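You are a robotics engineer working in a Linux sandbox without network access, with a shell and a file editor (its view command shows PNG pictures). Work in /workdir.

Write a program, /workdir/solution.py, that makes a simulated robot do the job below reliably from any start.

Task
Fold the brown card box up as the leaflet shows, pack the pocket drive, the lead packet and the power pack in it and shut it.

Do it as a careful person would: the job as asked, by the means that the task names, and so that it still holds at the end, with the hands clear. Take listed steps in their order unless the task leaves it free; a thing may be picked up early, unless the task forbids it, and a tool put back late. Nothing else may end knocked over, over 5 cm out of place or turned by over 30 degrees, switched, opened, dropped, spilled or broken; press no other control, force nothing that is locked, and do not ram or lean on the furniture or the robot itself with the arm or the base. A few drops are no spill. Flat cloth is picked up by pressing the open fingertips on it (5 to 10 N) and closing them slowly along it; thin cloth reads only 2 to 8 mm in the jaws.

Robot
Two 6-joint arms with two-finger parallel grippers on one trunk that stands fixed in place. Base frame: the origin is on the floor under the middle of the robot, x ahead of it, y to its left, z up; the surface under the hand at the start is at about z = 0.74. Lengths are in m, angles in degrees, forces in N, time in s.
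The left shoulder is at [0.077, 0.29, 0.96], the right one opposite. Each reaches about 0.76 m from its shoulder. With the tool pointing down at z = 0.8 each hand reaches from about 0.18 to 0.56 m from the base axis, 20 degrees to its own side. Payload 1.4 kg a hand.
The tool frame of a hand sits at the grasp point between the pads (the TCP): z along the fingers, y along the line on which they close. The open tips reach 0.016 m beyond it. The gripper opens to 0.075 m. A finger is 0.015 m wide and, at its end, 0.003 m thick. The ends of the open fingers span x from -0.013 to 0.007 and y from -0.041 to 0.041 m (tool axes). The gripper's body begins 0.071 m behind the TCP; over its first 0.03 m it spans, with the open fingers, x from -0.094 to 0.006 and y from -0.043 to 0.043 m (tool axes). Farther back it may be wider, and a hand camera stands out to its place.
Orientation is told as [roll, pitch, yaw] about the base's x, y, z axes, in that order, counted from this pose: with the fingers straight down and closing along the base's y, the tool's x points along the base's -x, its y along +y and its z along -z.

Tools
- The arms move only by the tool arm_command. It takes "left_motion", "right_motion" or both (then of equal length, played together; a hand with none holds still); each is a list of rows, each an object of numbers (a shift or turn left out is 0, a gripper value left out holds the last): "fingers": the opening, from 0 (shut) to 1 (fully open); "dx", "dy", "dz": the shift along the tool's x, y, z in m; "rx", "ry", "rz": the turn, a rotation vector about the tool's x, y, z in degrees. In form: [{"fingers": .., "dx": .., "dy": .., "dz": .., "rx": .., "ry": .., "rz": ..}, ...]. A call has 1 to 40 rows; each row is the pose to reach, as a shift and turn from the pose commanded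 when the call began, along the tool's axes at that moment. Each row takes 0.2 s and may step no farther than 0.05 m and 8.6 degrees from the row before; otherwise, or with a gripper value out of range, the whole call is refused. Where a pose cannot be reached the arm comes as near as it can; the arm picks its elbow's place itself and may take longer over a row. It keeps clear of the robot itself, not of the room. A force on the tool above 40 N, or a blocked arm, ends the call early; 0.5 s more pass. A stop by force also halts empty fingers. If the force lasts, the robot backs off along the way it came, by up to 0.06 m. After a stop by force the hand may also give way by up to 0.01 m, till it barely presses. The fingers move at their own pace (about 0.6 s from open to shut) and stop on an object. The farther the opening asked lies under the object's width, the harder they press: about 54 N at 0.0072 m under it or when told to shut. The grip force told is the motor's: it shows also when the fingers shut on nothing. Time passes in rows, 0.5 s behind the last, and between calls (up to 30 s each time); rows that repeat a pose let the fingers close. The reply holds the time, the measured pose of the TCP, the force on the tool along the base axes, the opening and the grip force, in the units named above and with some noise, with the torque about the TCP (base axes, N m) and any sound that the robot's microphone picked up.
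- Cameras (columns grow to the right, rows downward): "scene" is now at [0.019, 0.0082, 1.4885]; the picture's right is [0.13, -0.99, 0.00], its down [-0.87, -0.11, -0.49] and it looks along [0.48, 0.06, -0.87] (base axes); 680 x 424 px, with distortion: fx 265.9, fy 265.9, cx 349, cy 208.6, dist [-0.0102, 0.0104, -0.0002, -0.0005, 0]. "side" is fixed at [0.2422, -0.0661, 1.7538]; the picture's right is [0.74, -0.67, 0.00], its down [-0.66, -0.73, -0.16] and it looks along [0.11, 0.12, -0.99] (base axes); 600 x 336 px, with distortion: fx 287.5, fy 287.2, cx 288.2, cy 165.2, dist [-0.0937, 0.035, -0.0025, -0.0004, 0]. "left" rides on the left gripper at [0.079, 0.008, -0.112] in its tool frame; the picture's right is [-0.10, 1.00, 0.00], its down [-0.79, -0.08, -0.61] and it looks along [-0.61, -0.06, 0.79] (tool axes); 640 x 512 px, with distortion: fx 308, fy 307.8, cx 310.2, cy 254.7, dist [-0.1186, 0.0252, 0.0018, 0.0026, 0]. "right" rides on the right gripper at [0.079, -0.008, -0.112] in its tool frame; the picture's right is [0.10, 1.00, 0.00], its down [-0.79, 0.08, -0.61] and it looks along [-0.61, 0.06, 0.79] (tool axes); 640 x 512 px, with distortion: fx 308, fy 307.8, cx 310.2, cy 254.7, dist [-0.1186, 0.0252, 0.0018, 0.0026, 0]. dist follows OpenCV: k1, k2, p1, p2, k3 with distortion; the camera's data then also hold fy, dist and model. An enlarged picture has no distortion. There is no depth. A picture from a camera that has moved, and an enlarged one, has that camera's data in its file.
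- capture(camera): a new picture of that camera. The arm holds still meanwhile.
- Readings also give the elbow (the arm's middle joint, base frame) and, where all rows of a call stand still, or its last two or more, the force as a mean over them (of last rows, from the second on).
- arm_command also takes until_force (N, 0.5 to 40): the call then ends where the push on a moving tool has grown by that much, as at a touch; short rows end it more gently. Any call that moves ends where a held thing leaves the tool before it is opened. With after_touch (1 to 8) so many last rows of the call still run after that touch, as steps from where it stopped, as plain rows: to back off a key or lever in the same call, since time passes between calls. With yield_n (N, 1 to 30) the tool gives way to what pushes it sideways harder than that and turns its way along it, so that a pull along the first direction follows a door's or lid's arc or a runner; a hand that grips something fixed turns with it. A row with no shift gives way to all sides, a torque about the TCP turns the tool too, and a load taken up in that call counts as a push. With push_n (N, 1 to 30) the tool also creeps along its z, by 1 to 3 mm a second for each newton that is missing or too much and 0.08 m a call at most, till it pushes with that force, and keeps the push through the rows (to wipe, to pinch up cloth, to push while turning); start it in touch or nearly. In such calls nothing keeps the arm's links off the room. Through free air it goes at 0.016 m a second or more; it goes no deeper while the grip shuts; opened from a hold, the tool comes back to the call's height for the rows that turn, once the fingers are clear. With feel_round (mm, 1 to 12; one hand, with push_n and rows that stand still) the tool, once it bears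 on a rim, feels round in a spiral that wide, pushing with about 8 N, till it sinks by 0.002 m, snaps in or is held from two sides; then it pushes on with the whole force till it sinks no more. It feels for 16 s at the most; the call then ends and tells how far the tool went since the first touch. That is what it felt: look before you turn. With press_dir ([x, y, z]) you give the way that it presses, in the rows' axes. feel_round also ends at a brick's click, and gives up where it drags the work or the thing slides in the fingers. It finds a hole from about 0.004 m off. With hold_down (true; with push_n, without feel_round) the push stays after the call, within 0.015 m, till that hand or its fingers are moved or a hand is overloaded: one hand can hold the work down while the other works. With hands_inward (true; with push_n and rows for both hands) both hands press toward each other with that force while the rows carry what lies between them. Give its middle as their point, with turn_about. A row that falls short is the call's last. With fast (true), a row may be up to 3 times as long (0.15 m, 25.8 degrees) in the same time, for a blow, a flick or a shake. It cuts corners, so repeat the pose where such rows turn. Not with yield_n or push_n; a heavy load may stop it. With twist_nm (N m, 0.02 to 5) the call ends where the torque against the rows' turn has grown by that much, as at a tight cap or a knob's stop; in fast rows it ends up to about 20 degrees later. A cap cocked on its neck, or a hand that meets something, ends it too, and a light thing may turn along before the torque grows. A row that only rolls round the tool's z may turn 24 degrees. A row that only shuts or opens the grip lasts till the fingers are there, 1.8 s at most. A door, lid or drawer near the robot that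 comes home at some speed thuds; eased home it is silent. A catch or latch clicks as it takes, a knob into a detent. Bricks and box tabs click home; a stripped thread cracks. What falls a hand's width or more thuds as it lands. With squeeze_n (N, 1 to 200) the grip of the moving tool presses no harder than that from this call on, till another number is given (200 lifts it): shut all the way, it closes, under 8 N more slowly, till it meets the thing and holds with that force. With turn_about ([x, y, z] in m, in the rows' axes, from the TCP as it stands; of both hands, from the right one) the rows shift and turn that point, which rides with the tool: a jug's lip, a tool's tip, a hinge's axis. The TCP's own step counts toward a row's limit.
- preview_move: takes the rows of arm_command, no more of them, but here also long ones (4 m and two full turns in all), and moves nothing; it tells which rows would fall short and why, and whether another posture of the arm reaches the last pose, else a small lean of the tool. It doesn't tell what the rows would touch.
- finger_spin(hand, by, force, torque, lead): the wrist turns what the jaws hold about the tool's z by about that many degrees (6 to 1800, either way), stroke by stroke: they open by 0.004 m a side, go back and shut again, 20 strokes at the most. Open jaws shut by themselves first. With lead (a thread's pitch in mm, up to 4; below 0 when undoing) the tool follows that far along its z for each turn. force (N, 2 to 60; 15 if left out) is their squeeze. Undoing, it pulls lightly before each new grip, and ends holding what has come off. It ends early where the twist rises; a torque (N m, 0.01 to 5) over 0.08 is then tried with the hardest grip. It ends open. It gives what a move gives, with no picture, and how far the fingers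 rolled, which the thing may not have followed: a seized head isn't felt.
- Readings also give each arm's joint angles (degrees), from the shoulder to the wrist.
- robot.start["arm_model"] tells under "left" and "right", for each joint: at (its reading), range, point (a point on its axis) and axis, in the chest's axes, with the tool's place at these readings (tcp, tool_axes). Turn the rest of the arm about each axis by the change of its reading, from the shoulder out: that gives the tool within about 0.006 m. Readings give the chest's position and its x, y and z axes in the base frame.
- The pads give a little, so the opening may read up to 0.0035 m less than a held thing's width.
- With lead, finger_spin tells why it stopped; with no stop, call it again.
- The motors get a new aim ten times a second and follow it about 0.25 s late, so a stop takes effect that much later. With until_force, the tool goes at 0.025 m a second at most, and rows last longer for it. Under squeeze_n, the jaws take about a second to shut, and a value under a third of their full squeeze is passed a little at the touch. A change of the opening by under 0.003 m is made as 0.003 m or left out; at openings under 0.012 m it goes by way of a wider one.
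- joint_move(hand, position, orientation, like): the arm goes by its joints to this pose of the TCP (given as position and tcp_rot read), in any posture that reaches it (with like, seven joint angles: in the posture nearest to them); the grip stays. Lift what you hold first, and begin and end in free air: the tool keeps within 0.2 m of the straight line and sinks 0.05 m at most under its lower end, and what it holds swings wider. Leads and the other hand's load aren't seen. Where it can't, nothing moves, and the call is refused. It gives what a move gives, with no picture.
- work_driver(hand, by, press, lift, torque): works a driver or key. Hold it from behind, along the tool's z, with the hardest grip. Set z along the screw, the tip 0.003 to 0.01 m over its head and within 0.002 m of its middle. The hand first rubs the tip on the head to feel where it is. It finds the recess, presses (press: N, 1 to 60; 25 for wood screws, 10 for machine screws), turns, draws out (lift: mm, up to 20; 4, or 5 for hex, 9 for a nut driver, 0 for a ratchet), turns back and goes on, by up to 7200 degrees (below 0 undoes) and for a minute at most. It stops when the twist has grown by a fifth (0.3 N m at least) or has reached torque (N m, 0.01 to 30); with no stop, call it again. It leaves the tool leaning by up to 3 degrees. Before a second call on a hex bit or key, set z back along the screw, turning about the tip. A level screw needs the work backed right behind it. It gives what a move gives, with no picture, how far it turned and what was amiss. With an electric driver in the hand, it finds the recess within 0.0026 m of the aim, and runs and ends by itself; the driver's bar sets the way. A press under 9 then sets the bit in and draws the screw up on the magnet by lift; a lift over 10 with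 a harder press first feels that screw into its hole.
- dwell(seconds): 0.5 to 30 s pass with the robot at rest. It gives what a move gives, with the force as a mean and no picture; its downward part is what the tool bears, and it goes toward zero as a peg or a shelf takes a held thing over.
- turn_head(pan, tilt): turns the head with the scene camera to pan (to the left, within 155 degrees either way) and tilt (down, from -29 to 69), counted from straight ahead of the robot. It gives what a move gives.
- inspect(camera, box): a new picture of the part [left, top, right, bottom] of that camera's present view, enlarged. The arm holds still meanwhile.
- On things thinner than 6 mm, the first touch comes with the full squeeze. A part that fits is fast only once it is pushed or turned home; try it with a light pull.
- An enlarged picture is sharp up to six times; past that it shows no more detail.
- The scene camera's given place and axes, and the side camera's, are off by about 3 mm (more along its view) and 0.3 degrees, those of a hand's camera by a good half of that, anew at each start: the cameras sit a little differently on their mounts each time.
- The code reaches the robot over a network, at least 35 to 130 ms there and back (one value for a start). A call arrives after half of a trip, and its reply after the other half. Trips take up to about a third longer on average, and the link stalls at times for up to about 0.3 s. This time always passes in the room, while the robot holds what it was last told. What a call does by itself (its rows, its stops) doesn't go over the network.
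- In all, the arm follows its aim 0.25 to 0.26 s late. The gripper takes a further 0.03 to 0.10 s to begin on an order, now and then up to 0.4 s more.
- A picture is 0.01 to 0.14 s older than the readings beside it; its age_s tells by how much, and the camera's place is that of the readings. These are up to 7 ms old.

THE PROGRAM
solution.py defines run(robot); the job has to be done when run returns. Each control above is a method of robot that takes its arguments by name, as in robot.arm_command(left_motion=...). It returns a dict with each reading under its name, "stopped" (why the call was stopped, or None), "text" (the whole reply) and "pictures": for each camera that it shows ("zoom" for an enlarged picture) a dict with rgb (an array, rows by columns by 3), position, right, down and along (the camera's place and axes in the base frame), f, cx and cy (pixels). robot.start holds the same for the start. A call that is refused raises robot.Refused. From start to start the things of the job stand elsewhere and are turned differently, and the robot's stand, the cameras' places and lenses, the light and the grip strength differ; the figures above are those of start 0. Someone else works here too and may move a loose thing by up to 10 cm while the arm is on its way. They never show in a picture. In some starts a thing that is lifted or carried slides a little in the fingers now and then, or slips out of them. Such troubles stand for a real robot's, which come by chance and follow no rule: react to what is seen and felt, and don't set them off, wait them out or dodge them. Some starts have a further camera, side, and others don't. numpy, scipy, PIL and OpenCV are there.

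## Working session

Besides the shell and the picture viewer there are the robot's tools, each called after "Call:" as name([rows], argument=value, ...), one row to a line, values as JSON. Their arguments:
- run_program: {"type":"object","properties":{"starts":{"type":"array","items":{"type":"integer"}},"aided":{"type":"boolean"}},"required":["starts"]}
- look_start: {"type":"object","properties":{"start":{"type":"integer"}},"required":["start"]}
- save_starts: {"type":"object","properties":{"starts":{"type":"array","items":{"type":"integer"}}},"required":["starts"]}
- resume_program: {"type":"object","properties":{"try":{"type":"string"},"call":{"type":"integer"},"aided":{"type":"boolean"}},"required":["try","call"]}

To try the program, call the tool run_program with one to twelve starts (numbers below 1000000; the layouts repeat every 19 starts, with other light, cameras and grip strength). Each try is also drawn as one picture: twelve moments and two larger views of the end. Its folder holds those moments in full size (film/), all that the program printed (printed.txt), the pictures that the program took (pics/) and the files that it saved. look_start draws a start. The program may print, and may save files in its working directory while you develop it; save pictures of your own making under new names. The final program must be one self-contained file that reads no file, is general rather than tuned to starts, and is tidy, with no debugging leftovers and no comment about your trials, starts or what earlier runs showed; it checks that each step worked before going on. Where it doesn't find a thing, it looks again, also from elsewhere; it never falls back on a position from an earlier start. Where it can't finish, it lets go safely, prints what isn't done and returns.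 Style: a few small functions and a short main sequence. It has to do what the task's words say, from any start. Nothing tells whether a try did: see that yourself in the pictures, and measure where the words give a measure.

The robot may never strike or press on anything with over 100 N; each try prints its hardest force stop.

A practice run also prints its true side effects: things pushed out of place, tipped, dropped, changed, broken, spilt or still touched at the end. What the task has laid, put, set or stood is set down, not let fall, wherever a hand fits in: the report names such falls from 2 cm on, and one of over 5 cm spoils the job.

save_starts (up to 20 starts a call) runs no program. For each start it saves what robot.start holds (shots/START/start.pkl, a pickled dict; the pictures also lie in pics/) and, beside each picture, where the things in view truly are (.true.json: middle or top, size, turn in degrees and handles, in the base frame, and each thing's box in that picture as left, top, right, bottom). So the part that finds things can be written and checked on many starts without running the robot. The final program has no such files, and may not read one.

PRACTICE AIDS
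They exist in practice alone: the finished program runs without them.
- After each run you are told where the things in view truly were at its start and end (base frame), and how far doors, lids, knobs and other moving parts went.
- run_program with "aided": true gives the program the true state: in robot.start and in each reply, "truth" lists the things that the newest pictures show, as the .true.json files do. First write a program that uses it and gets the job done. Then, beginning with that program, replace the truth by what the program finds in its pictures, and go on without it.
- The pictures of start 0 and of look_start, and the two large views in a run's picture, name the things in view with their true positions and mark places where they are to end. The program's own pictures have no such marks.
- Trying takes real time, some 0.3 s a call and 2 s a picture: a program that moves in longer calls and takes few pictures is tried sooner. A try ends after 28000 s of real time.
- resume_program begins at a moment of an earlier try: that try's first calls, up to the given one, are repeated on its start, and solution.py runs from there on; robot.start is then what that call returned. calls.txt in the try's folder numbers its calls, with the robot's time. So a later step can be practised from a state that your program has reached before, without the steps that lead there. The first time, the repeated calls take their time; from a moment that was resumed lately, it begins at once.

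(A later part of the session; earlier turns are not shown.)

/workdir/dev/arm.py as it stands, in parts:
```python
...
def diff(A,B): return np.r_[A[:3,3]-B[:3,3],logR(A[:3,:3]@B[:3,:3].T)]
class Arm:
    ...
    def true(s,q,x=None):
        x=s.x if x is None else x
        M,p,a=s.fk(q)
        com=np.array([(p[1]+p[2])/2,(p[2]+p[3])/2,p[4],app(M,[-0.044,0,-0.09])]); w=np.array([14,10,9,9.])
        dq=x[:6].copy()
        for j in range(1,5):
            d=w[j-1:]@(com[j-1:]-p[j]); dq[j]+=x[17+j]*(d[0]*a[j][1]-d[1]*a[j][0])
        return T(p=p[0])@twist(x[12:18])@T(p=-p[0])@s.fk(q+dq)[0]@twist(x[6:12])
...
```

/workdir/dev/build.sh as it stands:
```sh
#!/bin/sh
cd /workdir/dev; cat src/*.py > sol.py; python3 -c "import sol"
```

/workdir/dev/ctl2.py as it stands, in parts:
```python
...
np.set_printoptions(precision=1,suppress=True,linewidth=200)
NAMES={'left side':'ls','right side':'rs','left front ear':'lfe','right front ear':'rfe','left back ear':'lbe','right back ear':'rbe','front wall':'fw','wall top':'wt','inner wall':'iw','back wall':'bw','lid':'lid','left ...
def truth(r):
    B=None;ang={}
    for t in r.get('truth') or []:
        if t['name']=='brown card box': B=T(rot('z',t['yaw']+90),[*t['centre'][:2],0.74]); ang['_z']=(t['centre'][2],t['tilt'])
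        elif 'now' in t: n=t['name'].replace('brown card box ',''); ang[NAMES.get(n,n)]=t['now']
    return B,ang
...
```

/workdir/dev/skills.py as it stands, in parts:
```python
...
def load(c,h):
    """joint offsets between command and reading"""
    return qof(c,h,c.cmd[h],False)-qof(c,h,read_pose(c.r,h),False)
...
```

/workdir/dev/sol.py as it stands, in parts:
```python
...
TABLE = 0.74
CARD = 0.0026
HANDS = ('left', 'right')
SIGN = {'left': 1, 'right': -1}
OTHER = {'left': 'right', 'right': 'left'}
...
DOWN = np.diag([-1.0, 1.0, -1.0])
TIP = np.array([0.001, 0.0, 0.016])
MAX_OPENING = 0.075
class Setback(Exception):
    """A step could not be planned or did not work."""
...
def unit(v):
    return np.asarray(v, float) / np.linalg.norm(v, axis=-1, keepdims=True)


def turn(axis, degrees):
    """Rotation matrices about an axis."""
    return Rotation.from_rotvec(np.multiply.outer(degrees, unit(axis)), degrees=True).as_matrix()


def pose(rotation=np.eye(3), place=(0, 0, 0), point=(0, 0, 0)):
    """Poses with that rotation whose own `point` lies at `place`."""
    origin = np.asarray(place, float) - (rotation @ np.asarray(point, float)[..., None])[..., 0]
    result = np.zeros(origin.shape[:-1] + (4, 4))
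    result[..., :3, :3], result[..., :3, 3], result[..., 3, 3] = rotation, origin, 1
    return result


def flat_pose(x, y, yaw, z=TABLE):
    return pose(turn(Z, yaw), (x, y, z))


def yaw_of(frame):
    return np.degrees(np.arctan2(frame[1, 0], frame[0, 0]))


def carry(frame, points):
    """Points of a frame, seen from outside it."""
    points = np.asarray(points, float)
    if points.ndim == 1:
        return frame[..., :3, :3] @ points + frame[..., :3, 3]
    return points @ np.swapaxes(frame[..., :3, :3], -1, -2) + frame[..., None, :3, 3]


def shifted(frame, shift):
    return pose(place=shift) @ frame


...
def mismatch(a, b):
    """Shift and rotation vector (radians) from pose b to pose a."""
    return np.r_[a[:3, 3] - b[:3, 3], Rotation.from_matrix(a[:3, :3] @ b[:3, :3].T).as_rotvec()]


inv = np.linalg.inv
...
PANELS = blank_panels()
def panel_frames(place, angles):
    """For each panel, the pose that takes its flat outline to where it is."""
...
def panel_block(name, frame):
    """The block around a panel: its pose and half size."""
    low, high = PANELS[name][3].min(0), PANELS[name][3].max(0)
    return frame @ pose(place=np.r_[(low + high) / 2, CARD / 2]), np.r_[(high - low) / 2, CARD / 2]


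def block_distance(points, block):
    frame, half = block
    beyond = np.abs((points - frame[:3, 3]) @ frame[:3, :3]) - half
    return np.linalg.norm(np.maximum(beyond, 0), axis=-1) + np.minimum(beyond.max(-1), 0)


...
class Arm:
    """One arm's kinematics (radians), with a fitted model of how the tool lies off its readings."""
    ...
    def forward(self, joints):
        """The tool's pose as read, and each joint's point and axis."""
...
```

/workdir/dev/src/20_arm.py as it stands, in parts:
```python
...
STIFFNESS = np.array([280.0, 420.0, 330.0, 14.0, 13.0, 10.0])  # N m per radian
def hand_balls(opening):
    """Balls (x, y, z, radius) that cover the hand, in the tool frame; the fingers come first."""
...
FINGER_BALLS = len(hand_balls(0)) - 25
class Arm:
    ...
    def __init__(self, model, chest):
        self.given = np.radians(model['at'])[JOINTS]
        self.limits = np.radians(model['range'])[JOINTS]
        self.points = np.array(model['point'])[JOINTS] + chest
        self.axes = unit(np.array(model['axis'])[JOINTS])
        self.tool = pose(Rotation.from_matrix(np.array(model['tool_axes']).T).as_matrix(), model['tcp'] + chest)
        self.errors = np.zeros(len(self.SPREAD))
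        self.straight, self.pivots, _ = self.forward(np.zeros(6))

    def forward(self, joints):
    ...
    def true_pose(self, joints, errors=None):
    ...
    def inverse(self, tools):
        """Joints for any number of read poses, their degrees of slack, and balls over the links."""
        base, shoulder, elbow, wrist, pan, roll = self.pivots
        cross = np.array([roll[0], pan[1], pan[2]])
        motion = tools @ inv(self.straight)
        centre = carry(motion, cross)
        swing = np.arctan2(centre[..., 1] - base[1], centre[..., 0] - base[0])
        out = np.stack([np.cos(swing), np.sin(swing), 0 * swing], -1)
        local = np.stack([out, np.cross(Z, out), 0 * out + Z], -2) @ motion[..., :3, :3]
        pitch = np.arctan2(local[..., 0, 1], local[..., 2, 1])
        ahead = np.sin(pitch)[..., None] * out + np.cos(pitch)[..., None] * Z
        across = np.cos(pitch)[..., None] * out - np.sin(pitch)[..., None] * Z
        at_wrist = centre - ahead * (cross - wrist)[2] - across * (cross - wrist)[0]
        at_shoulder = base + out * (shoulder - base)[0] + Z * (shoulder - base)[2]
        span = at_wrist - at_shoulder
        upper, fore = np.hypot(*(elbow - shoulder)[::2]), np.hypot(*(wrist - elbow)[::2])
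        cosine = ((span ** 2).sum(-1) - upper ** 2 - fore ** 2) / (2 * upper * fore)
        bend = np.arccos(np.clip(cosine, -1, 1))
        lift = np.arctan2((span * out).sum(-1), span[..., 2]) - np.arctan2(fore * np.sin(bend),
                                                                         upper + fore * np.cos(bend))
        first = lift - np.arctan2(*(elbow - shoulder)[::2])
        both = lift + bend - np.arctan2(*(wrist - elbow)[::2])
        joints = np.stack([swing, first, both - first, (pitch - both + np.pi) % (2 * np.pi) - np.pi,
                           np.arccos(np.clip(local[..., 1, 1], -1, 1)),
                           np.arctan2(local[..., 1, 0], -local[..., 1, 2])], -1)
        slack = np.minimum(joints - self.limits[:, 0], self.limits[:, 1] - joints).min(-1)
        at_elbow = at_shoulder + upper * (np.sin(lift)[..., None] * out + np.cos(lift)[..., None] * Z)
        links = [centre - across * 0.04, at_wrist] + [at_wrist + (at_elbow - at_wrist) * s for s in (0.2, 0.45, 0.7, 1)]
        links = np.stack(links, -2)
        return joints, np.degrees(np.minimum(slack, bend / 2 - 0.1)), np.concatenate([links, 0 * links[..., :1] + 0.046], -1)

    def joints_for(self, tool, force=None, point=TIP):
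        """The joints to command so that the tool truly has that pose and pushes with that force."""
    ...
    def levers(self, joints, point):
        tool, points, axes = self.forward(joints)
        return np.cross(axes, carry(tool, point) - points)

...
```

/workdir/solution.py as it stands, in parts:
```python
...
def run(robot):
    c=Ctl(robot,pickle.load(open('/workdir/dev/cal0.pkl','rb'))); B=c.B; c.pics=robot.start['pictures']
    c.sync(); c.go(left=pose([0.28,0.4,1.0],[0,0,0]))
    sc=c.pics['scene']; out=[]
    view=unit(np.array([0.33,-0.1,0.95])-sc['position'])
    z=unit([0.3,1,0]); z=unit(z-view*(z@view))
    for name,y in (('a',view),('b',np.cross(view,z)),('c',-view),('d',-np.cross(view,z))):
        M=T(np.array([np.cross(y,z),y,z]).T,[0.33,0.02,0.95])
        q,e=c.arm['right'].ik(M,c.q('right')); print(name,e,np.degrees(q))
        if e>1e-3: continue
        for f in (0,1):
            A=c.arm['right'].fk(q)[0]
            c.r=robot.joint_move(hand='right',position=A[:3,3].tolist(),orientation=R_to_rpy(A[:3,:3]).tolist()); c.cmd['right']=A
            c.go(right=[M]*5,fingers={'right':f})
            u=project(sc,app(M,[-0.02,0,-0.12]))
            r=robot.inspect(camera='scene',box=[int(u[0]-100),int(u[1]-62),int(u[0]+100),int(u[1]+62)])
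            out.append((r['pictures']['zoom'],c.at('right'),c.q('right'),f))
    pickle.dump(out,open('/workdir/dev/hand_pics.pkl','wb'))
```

```bash
cd /workdir; python3 - <<'EOF'
import sys,pickle; sys.path.insert(0,'/workdir/dev')
from sol import *
np.set_printoptions(precision=4,suppress=True)
st=pickle.load(open(f'/workdir/shots/0/start.pkl','rb'))
for h in HANDS:
    a=Arm(st['arm_model'][h],np.array(st['chest position'])); print(np.degrees(a.limits).T); print(*a.forward(np.zeros(6)),sep='\n')
    print(st['arm_model'][h].keys())
EOF
```

```text
[[-148.  -88.    2.  -88.    2. -118.]
 [ 173.  118.  175.   88.  178.  118.]]
[[ 1.     -0.0001 -0.0001  0.0637]
 [-0.0001 -0.     -1.      0.1338]
 [ 0.0001  1.     -0.      1.5429]
 [ 0.      0.      0.      1.    ]]
[[ 0.0598  0.3     0.919 ]
 [ 0.0798  0.3     0.9599]
 [ 0.0798  0.3     1.2239]
 [ 0.0198  0.3     1.4689]
 [-0.0198  0.3     1.543 ]
 [ 0.0197  0.2647  1.543 ]]
[[ 0.      0.     -1.    ]
 [-0.      1.      0.    ]
 [-0.      1.     -0.    ]
 [-0.      1.      0.    ]
 [-1.      0.0001 -0.0001]
 [ 0.0001  1.      0.    ]]
dict_keys(['at', 'range', 'point', 'axis', 'slides', 'tcp', 'tool_axes'])
[[-148.  -88.    2.  -88.    2. -118.]
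 [ 173.  118.  175.   88.  178.  118.]]
[[ 1.      0.     -0.0001  0.0638]
 [ 0.0001 -0.      1.     -0.1337]
 [ 0.     -1.     -0.      1.5431]
 [ 0.      0.      0.      1.    ]]
[[ 0.0598 -0.3     0.919 ]
 [ 0.0798 -0.3     0.9599]
 [ 0.0798 -0.3     1.2239]
 [ 0.0197 -0.3     1.469 ]
 [-0.0197 -0.3     1.543 ]
 [ 0.0197 -0.2647  1.5431]]
[[ 0.      0.      1.    ]
 [-0.0001  1.      0.    ]
 [-0.0001  1.     -0.    ]
 [-0.0001  1.      0.    ]
 [ 1.      0.0001 -0.    ]
 [-0.0001  1.     -0.    ]]
dict_keys(['at', 'range', 'point', 'axis', 'slides', 'tcp', 'tool_axes'])
```

```bash
cd /workdir; python3 - <<'EOF'
import re
p='dev/src/20_arm.py'; s=open(p).read()
s=s.replace("""        self.straight, self.pivots, _ = self.forward(np.zeros(6))
""","""        self.straight, self.pivots, axes = self.forward(np.zeros(6))
        self.mirror = np.sign(axes[0][2])
""")
s=s.replace("pitch = np.arctan2(local[..., 0, 1], local[..., 2, 1])","pitch = np.arctan2(self.mirror * local[..., 0, 1], self.mirror * local[..., 2, 1])")
s=s.replace("np.stack([swing, first,","np.stack([self.mirror * swing, first,")
s=s.replace("np.arctan2(local[..., 1, 0], -local[..., 1, 2])], -1)","np.arctan2(self.mirror * local[..., 1, 0], -self.mirror * local[..., 1, 2])], -1)")
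open(p,'w').write(s)
EOF
cat > dev/src/30_rig.py <<'EOF'
class Rig:
    """The robot, moved along lists of joint positions, and what is known of the table."""

    def __init__(self, robot):
        self.robot, self.reading = robot, robot.start
        chest = np.array(robot.start['chest position'])
        self.arms = {hand: Arm(robot.start['arm_model'][hand], chest) for hand in HANDS}
        self.aim = {hand: self.joints(hand) for hand in HANDS}
        self.opening = {hand: robot.start[f'{hand}_width'] for hand in HANDS}
        self.place, self.angles, self.things = None, {}, {}
        self.fixtures = [(pose(place=(0.5, 0, TABLE - 0.5)), np.array([1, 1, 0.5])),
                         (pose(place=(0, 0, 0.835)), np.array([0.17, 0.4, 0.025]))]
        self.clicks = 0

    def joints(self, hand):
        rotation = Rotation.from_euler('xyz', self.reading[f'{hand}_tcp_rot'], degrees=True).as_matrix()
        return self.arms[hand].inverse(pose(rotation @ DOWN, self.reading[f'{hand}_position']))[0]

    def tool(self, hand):
        return self.arms[hand].true_pose(self.joints(hand))

    def note(self, reply):
        self.reading = reply
        self.clicks += 'click' in reply['text']

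    def wait(self, seconds):
        self.note(self.robot.dwell(seconds=seconds))

    def jump(self, hand, joints):
        """Go through free air to these joints; the robot's own aim is then known exactly."""
        tool = self.arms[hand].forward(joints)[0]
        angles = Rotation.from_matrix(tool[:3, :3] @ DOWN).as_euler('xyz', degrees=True)
        self.note(self.robot.joint_move(hand=hand, position=tool[:3, 3].tolist(), orientation=angles.tolist()))
        self.aim[hand] = joints

    def run(self, hand, path, step=0.01, opening=None, **options):
        """Follow joint positions in rows of `step`; `opening` is one value or one for each of them."""
        arm, rows = self.arms[hand], []
        joints, width = self.aim[hand], self.opening[hand]
        widths = np.broadcast_to(width if opening is None else opening, len(path))
        for goal, goal_width in zip(path, widths):
            count = 1
            while True:
                between = np.linspace(joints, goal, count + 1)
                tools = [arm.forward(q)[0] for q in between]
                moves = np.array([mismatch(a, b) for a, b in zip(tools[1:], tools)])
                excess = max(np.linalg.norm(moves[:, :3], axis=1).max() / step,
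                             np.degrees(np.linalg.norm(moves[:, 3:], axis=1).max()) / min(8, step * 500))
                if excess <= 1:
                    break
                count = max(count + 1, int(np.ceil(count * excess)))
            rows += zip(between[1:], tools[1:], np.linspace(width, goal_width, count + 1)[1:])
            joints, width = goal, goal_width
        for first in range(0, len(rows), 40):
            start, motion = inv(arm.forward(self.aim[hand])[0]), []
            for joints, tool, width in rows[first:first + 40]:
                move = mismatch(start @ tool, np.eye(4))
                values = [*move[:3], *np.degrees(move[3:]), min(width / MAX_OPENING, 1)]
                motion.append(dict(zip(('dx', 'dy', 'dz', 'rx', 'ry', 'rz', 'fingers'), map(float, values))))
            self.note(self.robot.arm_command(**{f'{hand}_motion': motion}, **options))
            self.aim[hand], self.opening[hand] = joints, width
            if self.reading['stopped'] or any(key.startswith(f'{hand} hand') for key in self.reading):
                self.aim[hand] = self.joints(hand)
                raise Setback(f"the {hand} hand was stopped: {self.reading['stopped'] or 'out of reach'}")

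    def go(self, hand, tools, step=0.01, opening=None, force=None, point=TIP, **options):
        """Move through true poses, pushing with `force` at the tool's `point`."""
        tools = np.reshape(tools, (-1, 4, 4))
        forces = [None] * len(tools) if force is None else np.broadcast_to(force, (len(tools), 3))
        self.run(hand, [self.arms[hand].joints_for(tool, push, point) for tool, push in zip(tools, forces)],
                 step, opening, **options)

    def grip(self, hand, opening, **options):
        self.run(hand, [self.aim[hand]] * 4, opening=opening, **options)


# ---------------------------------------------------------------- planning

def orientations(most=65):
    """A grid of tool rotations that point downward, and for each the direction up to the wrist."""
    leans = [(a, b, 0) for a in range(-70, 71, 10) for b in range(-70, 71, 10) if np.hypot(a, b) <= most]
    tilts = Rotation.from_rotvec(leans, degrees=True).as_matrix()
    grid = (tilts[:, None] @ turn(Z, np.arange(-160.0, 161, 20)) @ DOWN).reshape(-1, 3, 3)
    return grid, -grid[:, :, 2]


def degrees_between(a, b):
    return np.degrees(np.arccos(np.clip(unit(a) @ unit(b), -1, 1)))


def crowding(rig, balls, angles, touch=(), others=None):
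    """How far the balls reach into their margin round the obstacles: 0 is clear, 1 is touching."""
    centres, radii = balls[..., :3], balls[..., 3]
    margin = np.r_[np.clip(0.002 - (hand_balls(0)[:, 2] - TIP[2]) * 0.16, 0, 0.02), [0.025] * 6]
    blocks = dict(enumerate(rig.fixtures), **rig.things)
    if rig.place is not None:
        blocks.update({name: panel_block(name, frame) for name, frame in panel_frames(rig.place, angles).items()})
    worst = np.zeros(radii.shape)
    for name, block in blocks.items():
        depth = 1 - (block_distance(centres, block) - radii) / margin
        if name in touch:
            depth[..., :FINGER_BALLS] = 0
        elif name in (0, 'floor') or name in PANELS and abs(block[0][2, 3] - TABLE) < CARD:
            depth[..., :FINGER_BALLS] -= 0.003 / margin[:FINGER_BALLS]
        worst = np.maximum(worst, depth)
    if others is not None:
        squares = (centres ** 2).sum(-1)[..., None] + (others[:, :3] ** 2).sum(-1) - 2 * centres @ others[:, :3].T
        gaps = (np.sqrt(np.abs(squares)) - others[:, 3]).min(-1) - radii
        worst = np.maximum(worst, 1 - gaps / 0.03)
    return worst.max(-1)


def choose(rig, hand, paths, taste, opening, states=None, touch=(), others=None):
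    """The best of some paths (candidates x steps of poses), by taste, joint slack and clearance."""
    arm = rig.arms[hand]
    joints, slack, _ = arm.inverse(paths)
    slack = np.where(np.abs(np.diff(joints, axis=1)).max((1, 2), initial=0) < 1.5, slack.min(1), -1)
    cost = np.where(slack > 4, taste + 3 * np.maximum(14 - slack, 0), np.inf)
    order = np.argsort(cost)[:np.isfinite(cost).sum()]
    best, least = None, np.inf
    for first in range(0, len(order), 24):
        batch = order[first:first + 24]
        if cost[batch[0]] >= least:
            break
        balls = arm.balls(paths[batch], opening)[1]
        crowd = np.max([crowding(rig, balls[:, k], states[k] if states else rig.angles, touch, others)
                        for k in range(paths.shape[1])], 0)
        total = np.where(crowd < 1, cost[batch] + 80 * crowd ** 2, np.inf)
        if total.min() < least:
            best, least = batch[total.argmin()], total.min()
    if best is None:
        raise Setback(f'the {hand} hand has no clear way')
    return best, least


def swept(rig, hand, path, opening):
    """A thinned set of balls over all that an arm passes through on a path."""
    balls = rig.arms[hand].balls(np.reshape(path, (-1, 4, 4)), opening)[1].reshape(-1, 4)
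    return balls[np.unique(np.round(balls / (0.012, 0.012, 0.012, 0.01)), axis=0, return_index=True)[1]]


def standing(rig, hand):
    return swept(rig, hand, rig.tool(hand), rig.opening[hand])


def travel(rig, hand, goal, opening=None, touch=()):
    """Move through free air to a true pose, by the clearest of a few routes."""
    arm, start, others = rig.arms[hand], rig.tool(hand), standing(rig, OTHER[hand])
    width = max(rig.opening[hand], opening or 0)
    routes = []
    for rise, drop in itertools.product((0, 0.06, 0.13), repeat=2):
        stops = [shifted(start, Z * rise), shifted(goal, Z * drop), goal]
        joints, slack, _ = arm.inverse(np.array([start] + stops))
        if slack[1:3].min() < min(2, slack[0] - 1e-6) and rise + drop:
            continue
        way = np.concatenate([np.linspace(a, b, n + 2)[1:-1] for a, b, n in zip(joints, joints[1:], (1, 9, 1))])
        balls = arm.balls(np.array([arm.forward(q)[0] for q in way]), width)[1]
        crowd = crowding(rig, balls, rig.angles, touch, others).max()
        routes.append((crowd + rise + drop, len(routes), stops[0 if rise else 1:3 if drop else 2]))
        if crowd < 0.05:
            break
    rig.go(hand, min(routes)[2], step=0.04, opening=opening)


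EOF
cat > dev/src/50_skills.py <<'EOF'
# ---------------------------------------------------------------- handling the card

ABOVE = 0.07
FLEX = 0.0002  # m per N that the fingertips give way unseen by the joints


def rest_pose(hand):
    return pose(turn(Z, -SIGN[hand] * 20) @ DOWN, (0.27, SIGN[hand] * 0.33, 0.99))


def park(rig, hand):
    travel(rig, hand, shifted(rest_pose(hand), -0.004 * Z))
    rig.jump(hand, rig.arms[hand].joints_for(rest_pose(hand)))


def finger_point(opening, side):
    """The end of one finger's pad, in the tool frame."""
    return TIP + Y * side * opening / 2


def set_on(tools, height, opening=0.0):
    """The poses moved up or down until the fingers' lowest point is at that height."""
    finger = hand_balls(opening)[:FINGER_BALLS]
    lowest = (carry(tools, finger[:, :3])[..., 2] - finger[:, 3]).min(-1)
    return pose(place=np.multiply.outer(height - lowest, Z)) @ tools


def raised(tools, height=ABOVE):
    return shifted(tools, Z * height)


def plan_hold(rig, hand, panel, spots, others, angles=None):
    """A pose in which the shut fingers press a panel down at one of the spots, clear of `others`."""
    angles = rig.angles if angles is None else angles
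    grid, up = orientations(45)
    frame = panel_frames(rig.place, angles)[panel]
    tools = np.concatenate([set_on(pose(grid, carry(frame, (*spot, 0)), TIP), TABLE + CARD) for spot in spots])
    taste = np.concatenate([0.5 * degrees_between(up, Z) + 8 * i for i in range(len(spots))])
    paths = np.stack([raised(tools), tools], 1)
    best, cost = choose(rig, hand, paths, taste, 0, [angles] * 2, (panel,), others)
    return tools[best], cost


def press(rig, hand, tool, force=22, point=TIP):
    rig.go(hand, raised(tool, 0.01), step=0.015)
    rig.go(hand, [raised(tool, 0.001), tool], step=0.003, force=[(0, 0, 0), (0, 0, -force)], point=point)


def lift_off(rig, hand, tool, height=ABOVE):
    rig.go(hand, tool, step=0.006)
    rig.go(hand, raised(tool, height), step=0.02)


def with_hold(rig, hand, path, opening, work, panel='floor', spots=((0, 0),), angles=None):
    """Do `work` with one hand, which starts at path[0], while the other presses a panel down."""
    holder = OTHER[hand]
    spots = [(x, y + SIGN[holder] * shift) for x, y in spots for shift in (0, 0.025, 0.05)]
    hold = plan_hold(rig, holder, panel, spots, swept(rig, hand, path, opening), angles)[0]
    travel(rig, holder, raised(hold), 0)
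    press(rig, holder, hold)
    travel(rig, hand, path[0], opening)
    work()
    park(rig, hand)
    lift_off(rig, holder, hold)
    park(rig, holder)


def plan_pry(rig, hand, panel, crease, spots, normal, angle):
    """The path on which one pad leans on a flat panel's edge and lifts it by friction."""
    opening, outward = 0.04, rig.place[:3, :3] @ unit((*normal, 0))
    along = np.cross(outward, Z)
    states = [{**rig.angles, crease: a} for a in [0] * 3 + list(np.linspace(0, angle, 7))]
    frames = np.array([panel_frames(rig.place, state)[panel] for state in states])
    paths, taste, points = [], [], []
    for (rank, spot), side, lean, tilt in itertools.product(enumerate(spots), (1, -1), (15, 8), range(-45, 46, 5)):
        rotation = turn(along, -lean) @ turn(outward, tilt) @ np.array([side * np.cross(outward, -Z), side * outward, -Z]).T
        corner = 0.005 * np.sign(-rotation[2, 0]) * min(abs(tilt) / 10, 1)
        point = finger_point(opening, side) + X * corner
        edge = carry(frames, (*spot, 0.0))
        edge[:3] += np.outer((0.007, 0.007, 0.005), outward) + np.outer((ABOVE, 0.007, 0), Z)
        paths.append(np.concatenate([pose(rotation, edge, point), [pose(rotation, edge[-1] + outward * 0.025, point)]]))
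        taste.append(0.6 * abs(tilt) + 2 * (15 - lean) + 5 * rank)
        points.append(point)
    paths = np.array(paths)
    near = [name for name, (parent, *_) in PANELS.items() if name == panel or name == crease or parent == crease]
    best, cost = choose(rig, hand, paths, np.array(taste), opening, states + [rig.angles], near)
    return cost, paths[best], points[best], frames[:, :3, :3] @ unit((*normal, 0)), frames[:, :3, 2]


def pry(rig, hand, panel, crease, spots, normal, angle, push=7.0, lift=1.5):
    _, path, point, outward, upward = plan_pry(rig, hand, panel, crease, spots, normal, angle)
    path = np.concatenate([path, [raised(path[-1], 0.04)]])

    def work():
        rig.go(hand, path[1], step=0.02)
        rig.go(hand, path[[2, 3, 3]], step=0.008, point=point,
               force=[-3 * Z, -3 * outward[3] - 4 * Z, -push * outward[3] - 4 * Z])
        share = np.minimum(np.linspace(0, 2.5, 7)[1:], 1)[:, None]
        rig.go(hand, path[4:10], step=0.006, point=point, force=-push * outward[4:] + lift * share * upward[4:])
        rig.go(hand, path[10:], step=0.02)

    with_hold(rig, hand, path, 0.04, work)


def plan_fold(rig, hand, panel, spots, states, prefer, touch=(), others=None):
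    """The path on which the shut fingers get under a panel and push it through the states."""
    grid, up = orientations()
    frames = [panel_frames(rig.place, state)[panel] for state in states]
    finger = hand_balls(0)[:FINGER_BALLS]
    low, high = PANELS[panel][3].min(0), PANELS[panel][3].max(0)

    def overlap(tools, frame):
        local = carry(inv(frame) @ tools, finger[:, :3])
        under = ((local[..., :2] > low - finger[:, 3:]) & (local[..., :2] < high + finger[:, 3:])).all(-1)
        return np.where(under, local[..., 2] + finger[:, 3], -0.01).max(-1)

    paths, taste = [], []
    for rank, spot in enumerate(spots):
        steps, gaps = [], []
        for frame in frames:
            tools = pose(grid, carry(frame, (*spot, 0.0)), TIP)
            gaps.append(overlap(tools, frame))
            tools = pose(place=-np.outer(gaps[-1] + (0 if steps else 0.005), frame[:3, 2])) @ tools
            grounded = set_on(tools, TABLE + 0.0015)
            steps.append(np.where((grounded[:, 2, 3] > tools[:, 2, 3])[:, None, None], grounded, tools))
        back = up * (1, 1, 0) + 0.3 * (frames[0][:3, :3] @ unit(np.cross(Z, -PANELS[panel][2]) * -1)) * (1, 1, 0)
        outside = pose(place=0.03 * unit(back + 1e-9)) @ steps[0]
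        paths.append(np.stack([raised(outside), outside] + steps, 1))
        taste.append(0.5 * degrees_between(up, rig.place[:3, :3] @ prefer) + 1500 * np.mean(gaps, 0)
                     + 4000 * np.maximum(overlap(steps[0], frames[0]), 0) + 5 * rank
                     + np.where(overlap(outside, frames[0]) > -0.004, np.inf, 0))
    paths = np.concatenate(paths)
    best, cost = choose(rig, hand, paths, np.concatenate(taste), 0, states[:1] * 2 + states, (panel, *touch), others)
    return cost, paths[best], np.array([frame[:3, 2] for frame in frames])


def push_along(rig, hand, path, directions, force, most, point=TIP, settle=1, opening=None):
    """Follow a path against a resistance, learning from the lag how hard to push along `directions`."""
    arm = rig.arms[hand]
    steps = list(range(len(path))) + [len(path) - 1] * settle
    for k in steps:
        tool, direction = path[k], directions[k]
        rig.go(hand, shifted(tool, direction * force * FLEX), step=0.006, force=direction * force, point=point,
               opening=None if opening is None else opening[k])
        lag = (carry(tool, point) - carry(rig.tool(hand), point)) @ direction + force * FLEX
        give = ((arm.levers(rig.joints(hand), point) @ direction) ** 2 / STIFFNESS).sum()
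        force = float(np.clip(force + 0.8 * lag / give, 0, most))
        TRACE(rig, hand, k, lag, force)
    return force


def TRACE(*a):
    pass


EOF
cat > dev/aid.py <<'EOF'
"""practice only: truth and printing"""
import pickle, sys
import sol
from sol import *
np.set_printoptions(precision=1,suppress=True,linewidth=200)
ITEMS={'pocket drive':(0.098,0.054,0.017),'lead packet':(0.1,0.042,0.022),'power pack':(0.06,0.042,0.026)}
SH=lambda n:''.join(w[0] for w in n.split()) if ' ' in n else n
def truth(r):
    B=None;ang={};things={};z=None
    for t in r.get('truth') or []:
        n=t['name'].replace('brown card box ','').replace('lid wing','wing').replace('lid flap','flap')
        if n=='brown card box': B=flat_pose(*t['centre'][:2],t['yaw']+90); z=(t['centre'][2],t['tilt'])
        elif 'now' in t: ang[n]=t['now']
        elif n in ITEMS: things[n]=(pose(turn(Z,t['yaw']),t['centre']),np.array(ITEMS[n])/2)
    return B,ang,things,z
def project(p,P):
    c=(np.asarray(P,float)-p['position'])@np.array([p['right'],p['down'],p['along']]).T
    return c[...,:2]/c[...,2:]*p['f']+(p['cx'],p['cy'])
def shot(rig,P=(0.04,0,0.02),half=0.2,cam='scene'):
    p=rig.start0['pictures'][cam]; W=carry(rig.place,P); q=project(p,W); w=half*p['f']/((W-p['position'])@p['along']); H,Wd=p['rgb'].shape[:2]
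    r=rig.robot.inspect(camera=cam,box=[int(max(0,q[0]-w)),int(max(0,q[1]-w*.62)),int(min(Wd,q[0]+w)),int(min(H,q[1]+w*.62))]); rig.n+=1
    return r
def say(rig,tag,r=None):
    B,ang,_,z=truth(r or rig.reading); t=f'{rig.n} {tag}: '+' '.join(f'{SH(k)}={v:.0f}' for k,v in sorted(ang.items()) if abs(v)>1.5)
    if B is not None:
        D=inv(rig.place)@B; t+=f' box {D[:2,3]*1e3} {yaw_of(D):.0f}'+(f' {z}' if z[1] or z[0]>0.742 else '')
    print(t)
def look(rig,tag='',P=(0.04,0,0.02),half=0.2):
    r=shot(rig,P,half); say(rig,tag,r); B,ang,things,z=truth(r)
    if B is not None: rig.place=B
    rig.angles.update(ang); rig.things.update(things)
    pickle.dump({k:v for k,v in rig.__dict__.items() if k not in('robot','note','reading')},open(f'state_{rig.n}.pkl','wb'))
def begin(robot,state=None,cal=None):
    if state:
        rig=Rig.__new__(Rig); rig.__dict__.update(pickle.load(open(state,'rb'))); rig.robot=robot; rig.reading=robot.start
    else:
        rig=Rig(robot); rig.start0=robot.start; rig.n=0
        rig.place,rig.angles,rig.things,_=truth(robot.start)
        far=max(carry(rig.place,(0.2894,v,0))[0] for v in (-.076,.076))
        rig.fixtures.append((pose(place=(far+0.025+0.5,0,1)),np.array([0.5,1,1])))
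        if cal:
            c=pickle.load(open(cal,'rb'))
            for h in HANDS: rig.arms[h].errors=c[h]
    def note(r):
        Rig.note(rig,r); rig.n+=1
        for l in r['text'].split('\n'):
            if any(w in l for w in('sound','click','thud','heard')): print('   ',rig.n,l)
    rig.note=note
    return rig
def trace(rig,hand,k,lag,force): say(rig,f'   k{k} lag {lag*1e3:.1f} f {force:.1f}')
EOF
dev/build.sh; cat > /tmp/t1.py <<'EOF'
import sys,pickle,time,json; sys.path.insert(0,'/workdir/dev')
from aid import *
class Fake:
    def __init__(s,n):
        s.start=pickle.load(open(f'/workdir/shots/{n}/start.pkl','rb')); s.start['truth']=json.load(open(f'/workdir/shots/{n}/pics/000_scene.true.json'))['things']
def desc(rig,M):
    R=rig.place[:3,:3].T@M[:3,:3]; up=-R[:,2]
    return f'lean({np.degrees(np.arcsin(up[0])):.0f},{np.degrees(np.arcsin(up[1])):.0f}) cam{np.degrees(np.arctan2(R[1,0],R[0,0])):.0f}'
if __name__=='__main__':
  for n in range(19):
    rig=begin(Fake(n)); o=f'{n} x={rig.place[0,3]:.2f}'; t=time.time()
    for h in HANDS:
        s=SIGN[h]
        for ear,spot,nn in (('back ear',(0.111,0.1328*s),(0.46,0.89*s)),('front ear',(-0.116,0.1328*s),(-0.445,0.895*s))):
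            try:
                c,path,*_=plan_pry(rig,h,f'{h} {ear}',f'{h} {ear}',[spot],nn,60); o+=f' | {c:.0f} '+desc(rig,path[0])
                H,c=plan_hold(rig,OTHER[h],'floor',[(0,-s*v) for v in (0,.025,.05)],swept(rig,h,path,0.04)); o+=f' H{c:.0f}'
            except Setback as e: o+=' | --'
    print(o,f'{time.time()-t:.1f}s')
EOF
python3 /tmp/t1.py
```

```text
0 x=0.37 | 9 lean(-7,20) cam157 H0 | -- | 0 lean(7,-13) cam-153 H0 | 15 lean(16,-23) cam160 H0 0.4s
1 x=0.32 | 0 lean(7,13) cam153 H0 | 12 lean(11,22) cam-159 H0 | 0 lean(7,-13) cam-153 H0 | -- 0.4s
2 x=0.31 | 0 lean(7,13) cam153 H0 | 17 lean(11,22) cam-159 H0 | 0 lean(7,-13) cam-153 H0 | 24 lean(7,-20) cam158 H0 0.4s
3 x=0.48 | 60 lean(-29,28) cam165 H0 | 0 lean(-7,13) cam-154 H0 | 12 lean(-11,-22) cam-158 H11 | 0 lean(-7,-13) cam154 H11 0.3s
4 x=0.38 | 18 lean(-20,25) cam161 H0 | 0 lean(-7,13) cam-154 H0 | 0 lean(7,-13) cam-153 H0 | 15 lean(16,-23) cam160 H0 0.3s
5 x=0.39 | 46 lean(-36,24) cam161 H0 | 0 lean(-7,13) cam-154 H0 | 0 lean(7,-13) cam-153 H0 | 9 lean(7,-20) cam158 H0 0.4s
6 x=0.31 | 0 lean(7,13) cam153 H0 | 15 lean(16,23) cam-160 H0 | 0 lean(7,-13) cam-153 H0 | -- 0.4s
7 x=0.43 | 7 lean(-2,18) cam155 H0 | 3 lean(-2,16) cam-155 H0 | 21 lean(-24,-27) cam-163 H0 | 14 lean(-20,-6) cam150 H4 0.3s
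8 x=0.31 | 0 lean(7,13) cam153 H0 | 15 lean(16,23) cam-160 H0 | -- | -- 0.4s
9 x=0.34 | 9 lean(-7,20) cam157 H0 | 8 lean(2,18) cam-156 H0 | 0 lean(7,-13) cam-153 H0 | 16 lean(16,-23) cam160 H0 0.3s
10 x=0.40 | 15 lean(-16,24) cam160 H0 | 0 lean(-7,13) cam-154 H0 | 3 lean(2,-16) cam-154 H0 | 6 lean(2,-18) cam156 H5 0.3s
11 x=0.34 | 0 lean(7,13) cam153 H0 | 88 lean(23,19) cam-158 H0 | 6 lean(-2,-18) cam-155 H0 | 6 lean(2,-18) cam156 H0 0.4s
12 x=0.33 | 14 lean(4,7) cam153 H0 | -- | 9 lean(-7,-20) cam-157 H0 | 9 lean(7,-20) cam158 H0 0.4s
13 x=0.42 | 3 lean(2,16) cam154 H5 | 3 lean(-2,16) cam-155 H5 | 18 lean(-20,-25) cam-161 H0 | 0 lean(-7,-13) cam154 H0 0.3s
14 x=0.37 | 0 lean(7,13) cam153 H0 | 15 lean(11,22) cam-159 H0 | 9 lean(-7,-20) cam-157 H0 | 3 lean(-2,-16) cam155 H0 0.3s
15 x=0.33 | 0 lean(7,13) cam153 H0 | -- | 12 lean(-11,-22) cam-158 H0 | 26 lean(5,-12) cam155 H0 0.5s
16 x=0.33 | 0 lean(7,13) cam153 H0 | 16 lean(16,23) cam-160 H0 | 6 lean(-2,-18) cam-155 H0 | 33 lean(10,-14) cam156 H0 0.4s
17 x=0.34 | 0 lean(7,13) cam153 H0 | 16 lean(16,23) cam-160 H0 | 3 lean(2,-16) cam-154 H0 | 12 lean(11,-22) cam159 H0 0.4s
18 x=0.33 | 9 lean(-7,20) cam157 H0 | 9 lean(7,20) cam-158 H0 | 0 lean(7,-13) cam-153 H0 | -- 0.4s
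```

```bash
cd /workdir; python3 - <<'EOF'
p='dev/src/50_skills.py'; s=open(p).read()
s=s.replace("""        back = up * (1, 1, 0) + 0.3 * (frames[0][:3, :3] @ unit(np.cross(Z, -PANELS[panel][2]) * -1)) * (1, 1, 0)
""","""        back = (up + 0.3 * frames[0][:3, :3] @ np.cross(Z, PANELS[panel][2])) * (1, 1, 0)
""")
s=s.replace('''def TRACE(*a):
    pass
''','''def TRACE(*a):
    pass


def bending(rig, crease, angle, step=15):
    """States from a crease's present angle on to the given one."""
    now = rig.angles.get(crease, 0)
    return [{**rig.angles, crease: a} for a in np.linspace(now, angle, int(abs(angle - now) / step) + 2)]


def fold(rig, hand, panel, spots, states, prefer, force, most, dwell=10, touch=(), **holding):
    """Push a panel through the states and keep it there while the crease sets."""
    _, path, normals = plan_fold(rig, hand, panel, spots, states, prefer, touch)

    def work():
        rig.go(hand, path[1], step=0.015)
        rig.go(hand, path[2], step=0.006)
        push_along(rig, hand, path[3:], normals[1:], force, most)
        rig.wait(dwell)
        rig.go(hand, shifted(path[-1], -0.015 * normals[-1]), step=0.005)
        rig.go(hand, raised(shifted(path[-1], -0.02 * normals[-1])), step=0.01)

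    with_hold(rig, hand, np.concatenate([path, [raised(path[-1])]]), 0, work, **holding)


def plan_side(rig, hand, ear):
    """The path on which the fingers pinch an upright ear and swing its side wall up by it."""
    side, s = f'{hand} side', SIGN[hand]
    states = [{**state, ear: 90} for state in bending(rig, side, 91, 12)]
    spot = (np.sign(PANELS[ear][1][0]) * 0.1036, s * 0.123, CARD / 2)
    spots = np.array([carry(panel_frames(rig.place, state)[ear], spot) for state in states])
    swing = np.array([state[side] - states[0][side] for state in states])
    paths, taste = [], []
    for yaw, first, share, pitch in itertools.product((90, -90), range(-10, 41, 10), (0.2, 0.4, 0.6), range(-20, 21, 5)):
        rotations = rig.place[:3, :3] @ turn(X * s, share * swing - first) @ turn(Y, pitch) @ turn(Z, yaw) @ DOWN
        tools = pose(rotations, spots, (0, 0, 0.007))
        paths.append(np.concatenate([[raised(tools[0])], tools, [raised(tools[-1])]]))
        taste.append(2.5 * abs(pitch) + 30 * (0.6 - share))
    paths = np.array(paths)
    best, cost = choose(rig, hand, paths, np.array(taste), 0.03, states[:1] + states + states[-1:], (ear,))
    hinge = carry(rig.place, PANELS[side][1])
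    return cost, paths[best], unit(np.cross(rig.place[:3, 0] * s, spots - hinge))


def raise_side(rig, hand, ear):
    _, path, directions = plan_side(rig, hand, ear)

    def work():
        rig.go(hand, path[1], step=0.01)
        rig.grip(hand, 0, squeeze_n=10)
        push_along(rig, hand, path[2:-1], directions[1:], 5, 11, point=(0, 0, 0.007), settle=2)
        rig.wait(10)
        rig.go(hand, path[-2:-5:-1], step=0.006)
        rig.grip(hand, 0.03, squeeze_n=200)
        rig.go(hand, raised(path[-4]), step=0.015)

    with_hold(rig, hand, path, 0.03, work)


# ---------------------------------------------------------------- handling the things

def plan_carry(rig, hand, name, goals, lift):
    """Tool poses to take a thing up and to set it down at one of the goals, and the opening."""
    frame, half = rig.things[name]
    paths, taste, openings = [], [], []
    for yaw, pitch in itertools.product(range(0, 360, 90), range(-50, 51, 5)):
        width = 2 * half[0 if yaw % 180 else 1]
        if width < MAX_OPENING - 0.012:
            grasp = set_on(frame @ pose(turn(Z, yaw) @ turn(Y, pitch) @ DOWN, point=(0, 0, 0.008)), TABLE + 0.005)
            for (rank, goal), half_turn in itertools.product(enumerate(goals), (0, 180)):
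                drop = goal @ pose(turn(Z, half_turn)) @ inv(frame) @ grasp
                paths.append([raised(grasp), grasp, raised(grasp, lift), raised(drop, lift), drop, raised(drop)])
                swing = np.degrees(np.linalg.norm(mismatch(drop, grasp)[3:]))
                taste.append(0.8 * abs(pitch) + 0.1 * swing + 3 * rank)
                openings.append(width)
    paths, plans = np.array(paths), []
    for width in set(openings):
        try:
            best, cost = choose(rig, hand, paths, np.where(np.array(openings) == width, taste, np.inf),
                                width + 0.008, touch=(name,))
            plans.append((cost, width, paths[best]))
        except Setback:
            pass
    if not plans:
        raise Setback(f'the {hand} hand cannot take the {name}')
    return min(plans, key=lambda plan: plan[0])


def move_thing(rig, hand, name, goals, lift):
    _, width, path = plan_carry(rig, hand, name, goals, lift)
    travel(rig, hand, path[0], min(width + 0.025, MAX_OPENING))
    rig.go(hand, path[1], step=0.012)
    rig.grip(hand, 0, squeeze_n=12)
    rig.go(hand, path[2:5], step=0.012)
    rig.grip(hand, width + 0.008)
    rig.go(hand, path[5], step=0.015, squeeze_n=200)
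    park(rig, hand)
''')
open(p,'w').write(s)
EOF
dev/build.sh; cat > solution.py <<'EOF'
import sys; sys.path.insert(0,'/workdir/dev')
from aid import *
def run(robot):
    rig=begin(robot,cal='/workdir/dev/cal0.pkl'); sol.TRACE=trace
    for h in HANDS: rig.jump(h,rig.arms[h].joints_for(rest_pose(h)))
    for h,name in (('left','power pack'),('right','lead packet')):
        move_thing(rig,h,name,[shifted(rig.things[name][0],rig.place[:3,1]*0.04*SIGN[h])],0.004)
    look(rig,'cleared',half=0.3)
    for h in HANDS:
        s=SIGN[h]
        for ear,spot,nn,at in (('back ear',(0.111,0.1328*s),(0.46,0.89*s),0.11),('front ear',(-0.116,0.1328*s),(-0.445,0.895*s),-0.114)):
            ear=f'{h} {ear}'
            pry(rig,h,ear,ear,[spot],nn,65); look(rig,'pried '+ear,(0,s*0.06,0.02),0.15)
            if rig.angles[ear]<10: return
            sol.TRACE=trace if h=='right' else lambda *a:0
            fold(rig,h,ear,[(at,0.12*s)],bending(rig,ear,150,20),unit((np.sign(at)*0.5,0.3*s,1)),1.5,4); look(rig,'folded '+ear,(0,s*0.06,0.02),0.15)
    for h in HANDS:
        raise_side(rig,h,f'{h} back ear' if h=='right' else f'{h} front ear'); look(rig,'side '+h,(0,0,0.02),0.15)
EOF
```

```text
(no output)
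```

Call:
run_program(starts=[0], aided=true)

```text
start 0: the program ran to its end; ended at 64 s after 34 calls; force stops 0; side effects: none; picture: runs/016_start0/film.png
truly, at the start (base frame, m): brown card box middle [0.368, 0.021, 0.741], turned -106.0 degrees; pocket drive middle [0.368, -0.213, 0.748], turned 147.0 degrees; brown card box inside top [0.37, 0.02, 0.743], turned -106.0 degrees; lead packet middle [0.513, -0.221, 0.751], turned 63.0 degrees; power pack middle [0.315, 0.229, 0.753], turned -51.0 degrees; brown card box left front ear middle [0.307, 0.161, 0.741], turned to -0.0 degrees (shut 90.0, open 0.0); brown card box front wall middle [0.276, 0.047, 0.741], turned to -0.0 degrees (shut 90.0, open 0.0); brown card box wall top middle [0.252, 0.054, 0.741], turned to -0.0 degrees (shut 90.0, open 0.0); brown card box left side middle [0.401, 0.134, 0.741], turned to 0.0 degrees (shut 90.0, open 0.0); brown card box inner wall middle [0.229, 0.061, 0.741], turned to 0.0 degrees (shut 90.0, open 0.0); brown card box right side middle [0.336, -0.093, 0.741], turned to 0.0 degrees (shut 90.0, open 0.0); brown card box right back ear middle [0.427, -0.119, 0.741], turned to 0.0 degrees (shut 90.0, open 0.0); brown card box right front ear middle [0.242, -0.065, 0.741], turned to -0.0 degrees (shut 90.0, open 0.0); brown card box left back ear middle [0.492, 0.108, 0.741], turned to 0.0 degrees (shut 90.0, open 0.0); brown card box right lid wing middle [0.52, -0.135, 0.741], turned to 0.0 degrees (shut 90.0, open 0.0); brown card box back wall middle [0.46, -0.006, 0.741], turned to -0.0 degrees (shut 90.0, open 0.0)
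truly, at the end (base frame, m): brown card box middle [0.368, 0.021, 0.742], turned -106.0 degrees; pocket drive middle [0.368, -0.213, 0.748], turned 147.0 degrees; brown card box inside top [0.37, 0.02, 0.743], turned -106.0 degrees; lead packet middle [0.471, -0.268, 0.751], turned 63.0 degrees; power pack middle [0.324, 0.265, 0.753], turned -51.0 degrees; blue usb plug middle [0.25, 0.328, 0.744], turned -90.0 degrees; red usb plug middle [0.25, 0.37, 0.744], turned -90.0 degrees; blue usb lead middle [0.405, 0.315, 0.743]; red usb lead middle [0.405, 0.357, 0.743]; usb hub middle [0.323, 0.5, 0.764], turned -90.0 degrees; brown card box left front ear middle [0.307, 0.161, 0.742], turned to -0.0 degrees (shut 90.0, open 0.0); drive bank middle [0.462, 0.5, 0.785], turned -90.0 degrees; brown card box left side middle [0.401, 0.134, 0.742], turned to 0.8 degrees (shut 90.0, open 0.0); brown card box right side middle [0.336, -0.093, 0.742], turned to 0.0 degrees (shut 90.0, open 0.0); brown card box right back ear middle [0.427, -0.119, 0.742], turned to 0.0 degrees (shut 90.0, open 0.0); brown card box right front ear middle [0.242, -0.065, 0.742], turned to -0.0 degrees (shut 90.0, open 0.0)
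truly, parts that move: brown card box left front ear turns from 90 (shut) to 0 (open) degrees: -0 at the start, -0 to -0 on the way, -0 at the end; brown card box front wall turns from 90 (shut) to 0 (open) degrees: -0 at the start, -0 to -0 on the way, -0 at the end; brown card box wall top turns from 90 (shut) to 0 (open) degrees: -0 at the start, -0 to -0 on the way, 0 at the end; brown card box left side turns from 90 (shut) to 0 (open) degrees: 0 at the start, 0 to 0.8 on the way, 0.8 at the end; brown card box inner wall turns from 90 (shut) to 0 (open) degrees: 0 at the start, 0 to 0 on the way, 0 at the end; brown card box right side turns from 90 (shut) to 0 (open) degrees: 0 at the start, 0 to 0 on the way, 0 at the end; brown card box right back ear turns from 90 (shut) to 0 (open) degrees: 0 at the start, 0 to 0 on the way, 0 at the end; brown card box right front ear turns from 90 (shut) to 0 (open) degrees: -0 at the start, -0 to -0 on the way, -0 at the end
19 cleared:  box [0. 0.] 0
34 pried left back ear:  box [0. 0.] 0
```

View /workdir/runs/016_start0/film.png

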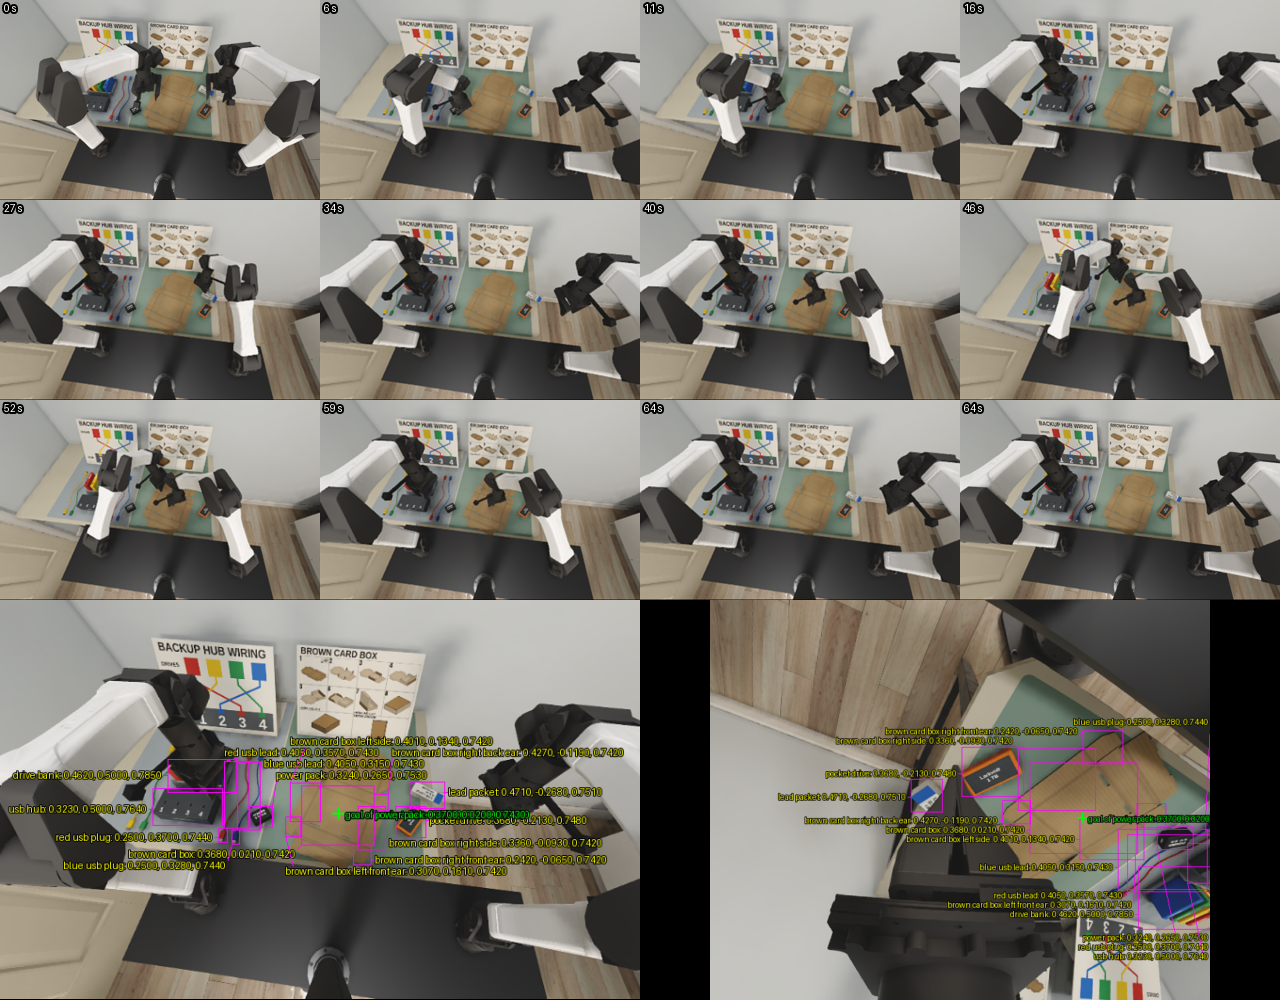

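```bash
cd /workdir; cut -c1-200 runs/016_start0/calls.txt
```

```text
1 1.2 s joint_move
2 2.2 s joint_move
3 4.0 s arm_command
4 5.8 s arm_command
5 9.2 s arm_command
6 11.0 s arm_command
7 12.5 s arm_command
8 14.1 s arm_command
9 15.7 s arm_command
10 16.5 s joint_move
11 19.4 s arm_command
12 21.2 s arm_command
13 27.4 s arm_command
14 29.2 s arm_command
15 30.8 s arm_command
16 32.3 s arm_command
17 34.5 s arm_command
18 35.3 s joint_move
19 35.4 s inspect
20 38.5 s arm_command
21 40.0 s arm_command
22 43.4 s arm_command
23 46.0 s arm_command
24 47.5 s arm_command
25 49.3 s arm_command
26 52.0 s arm_command
27 53.8 s arm_command
28 56.2 s arm_command
29 57.0 s joint_move
30 58.5 s arm_command
31 59.9 s arm_command
32 62.9 s arm_command
33 63.7 s joint_move
34 63.7 s inspect
```

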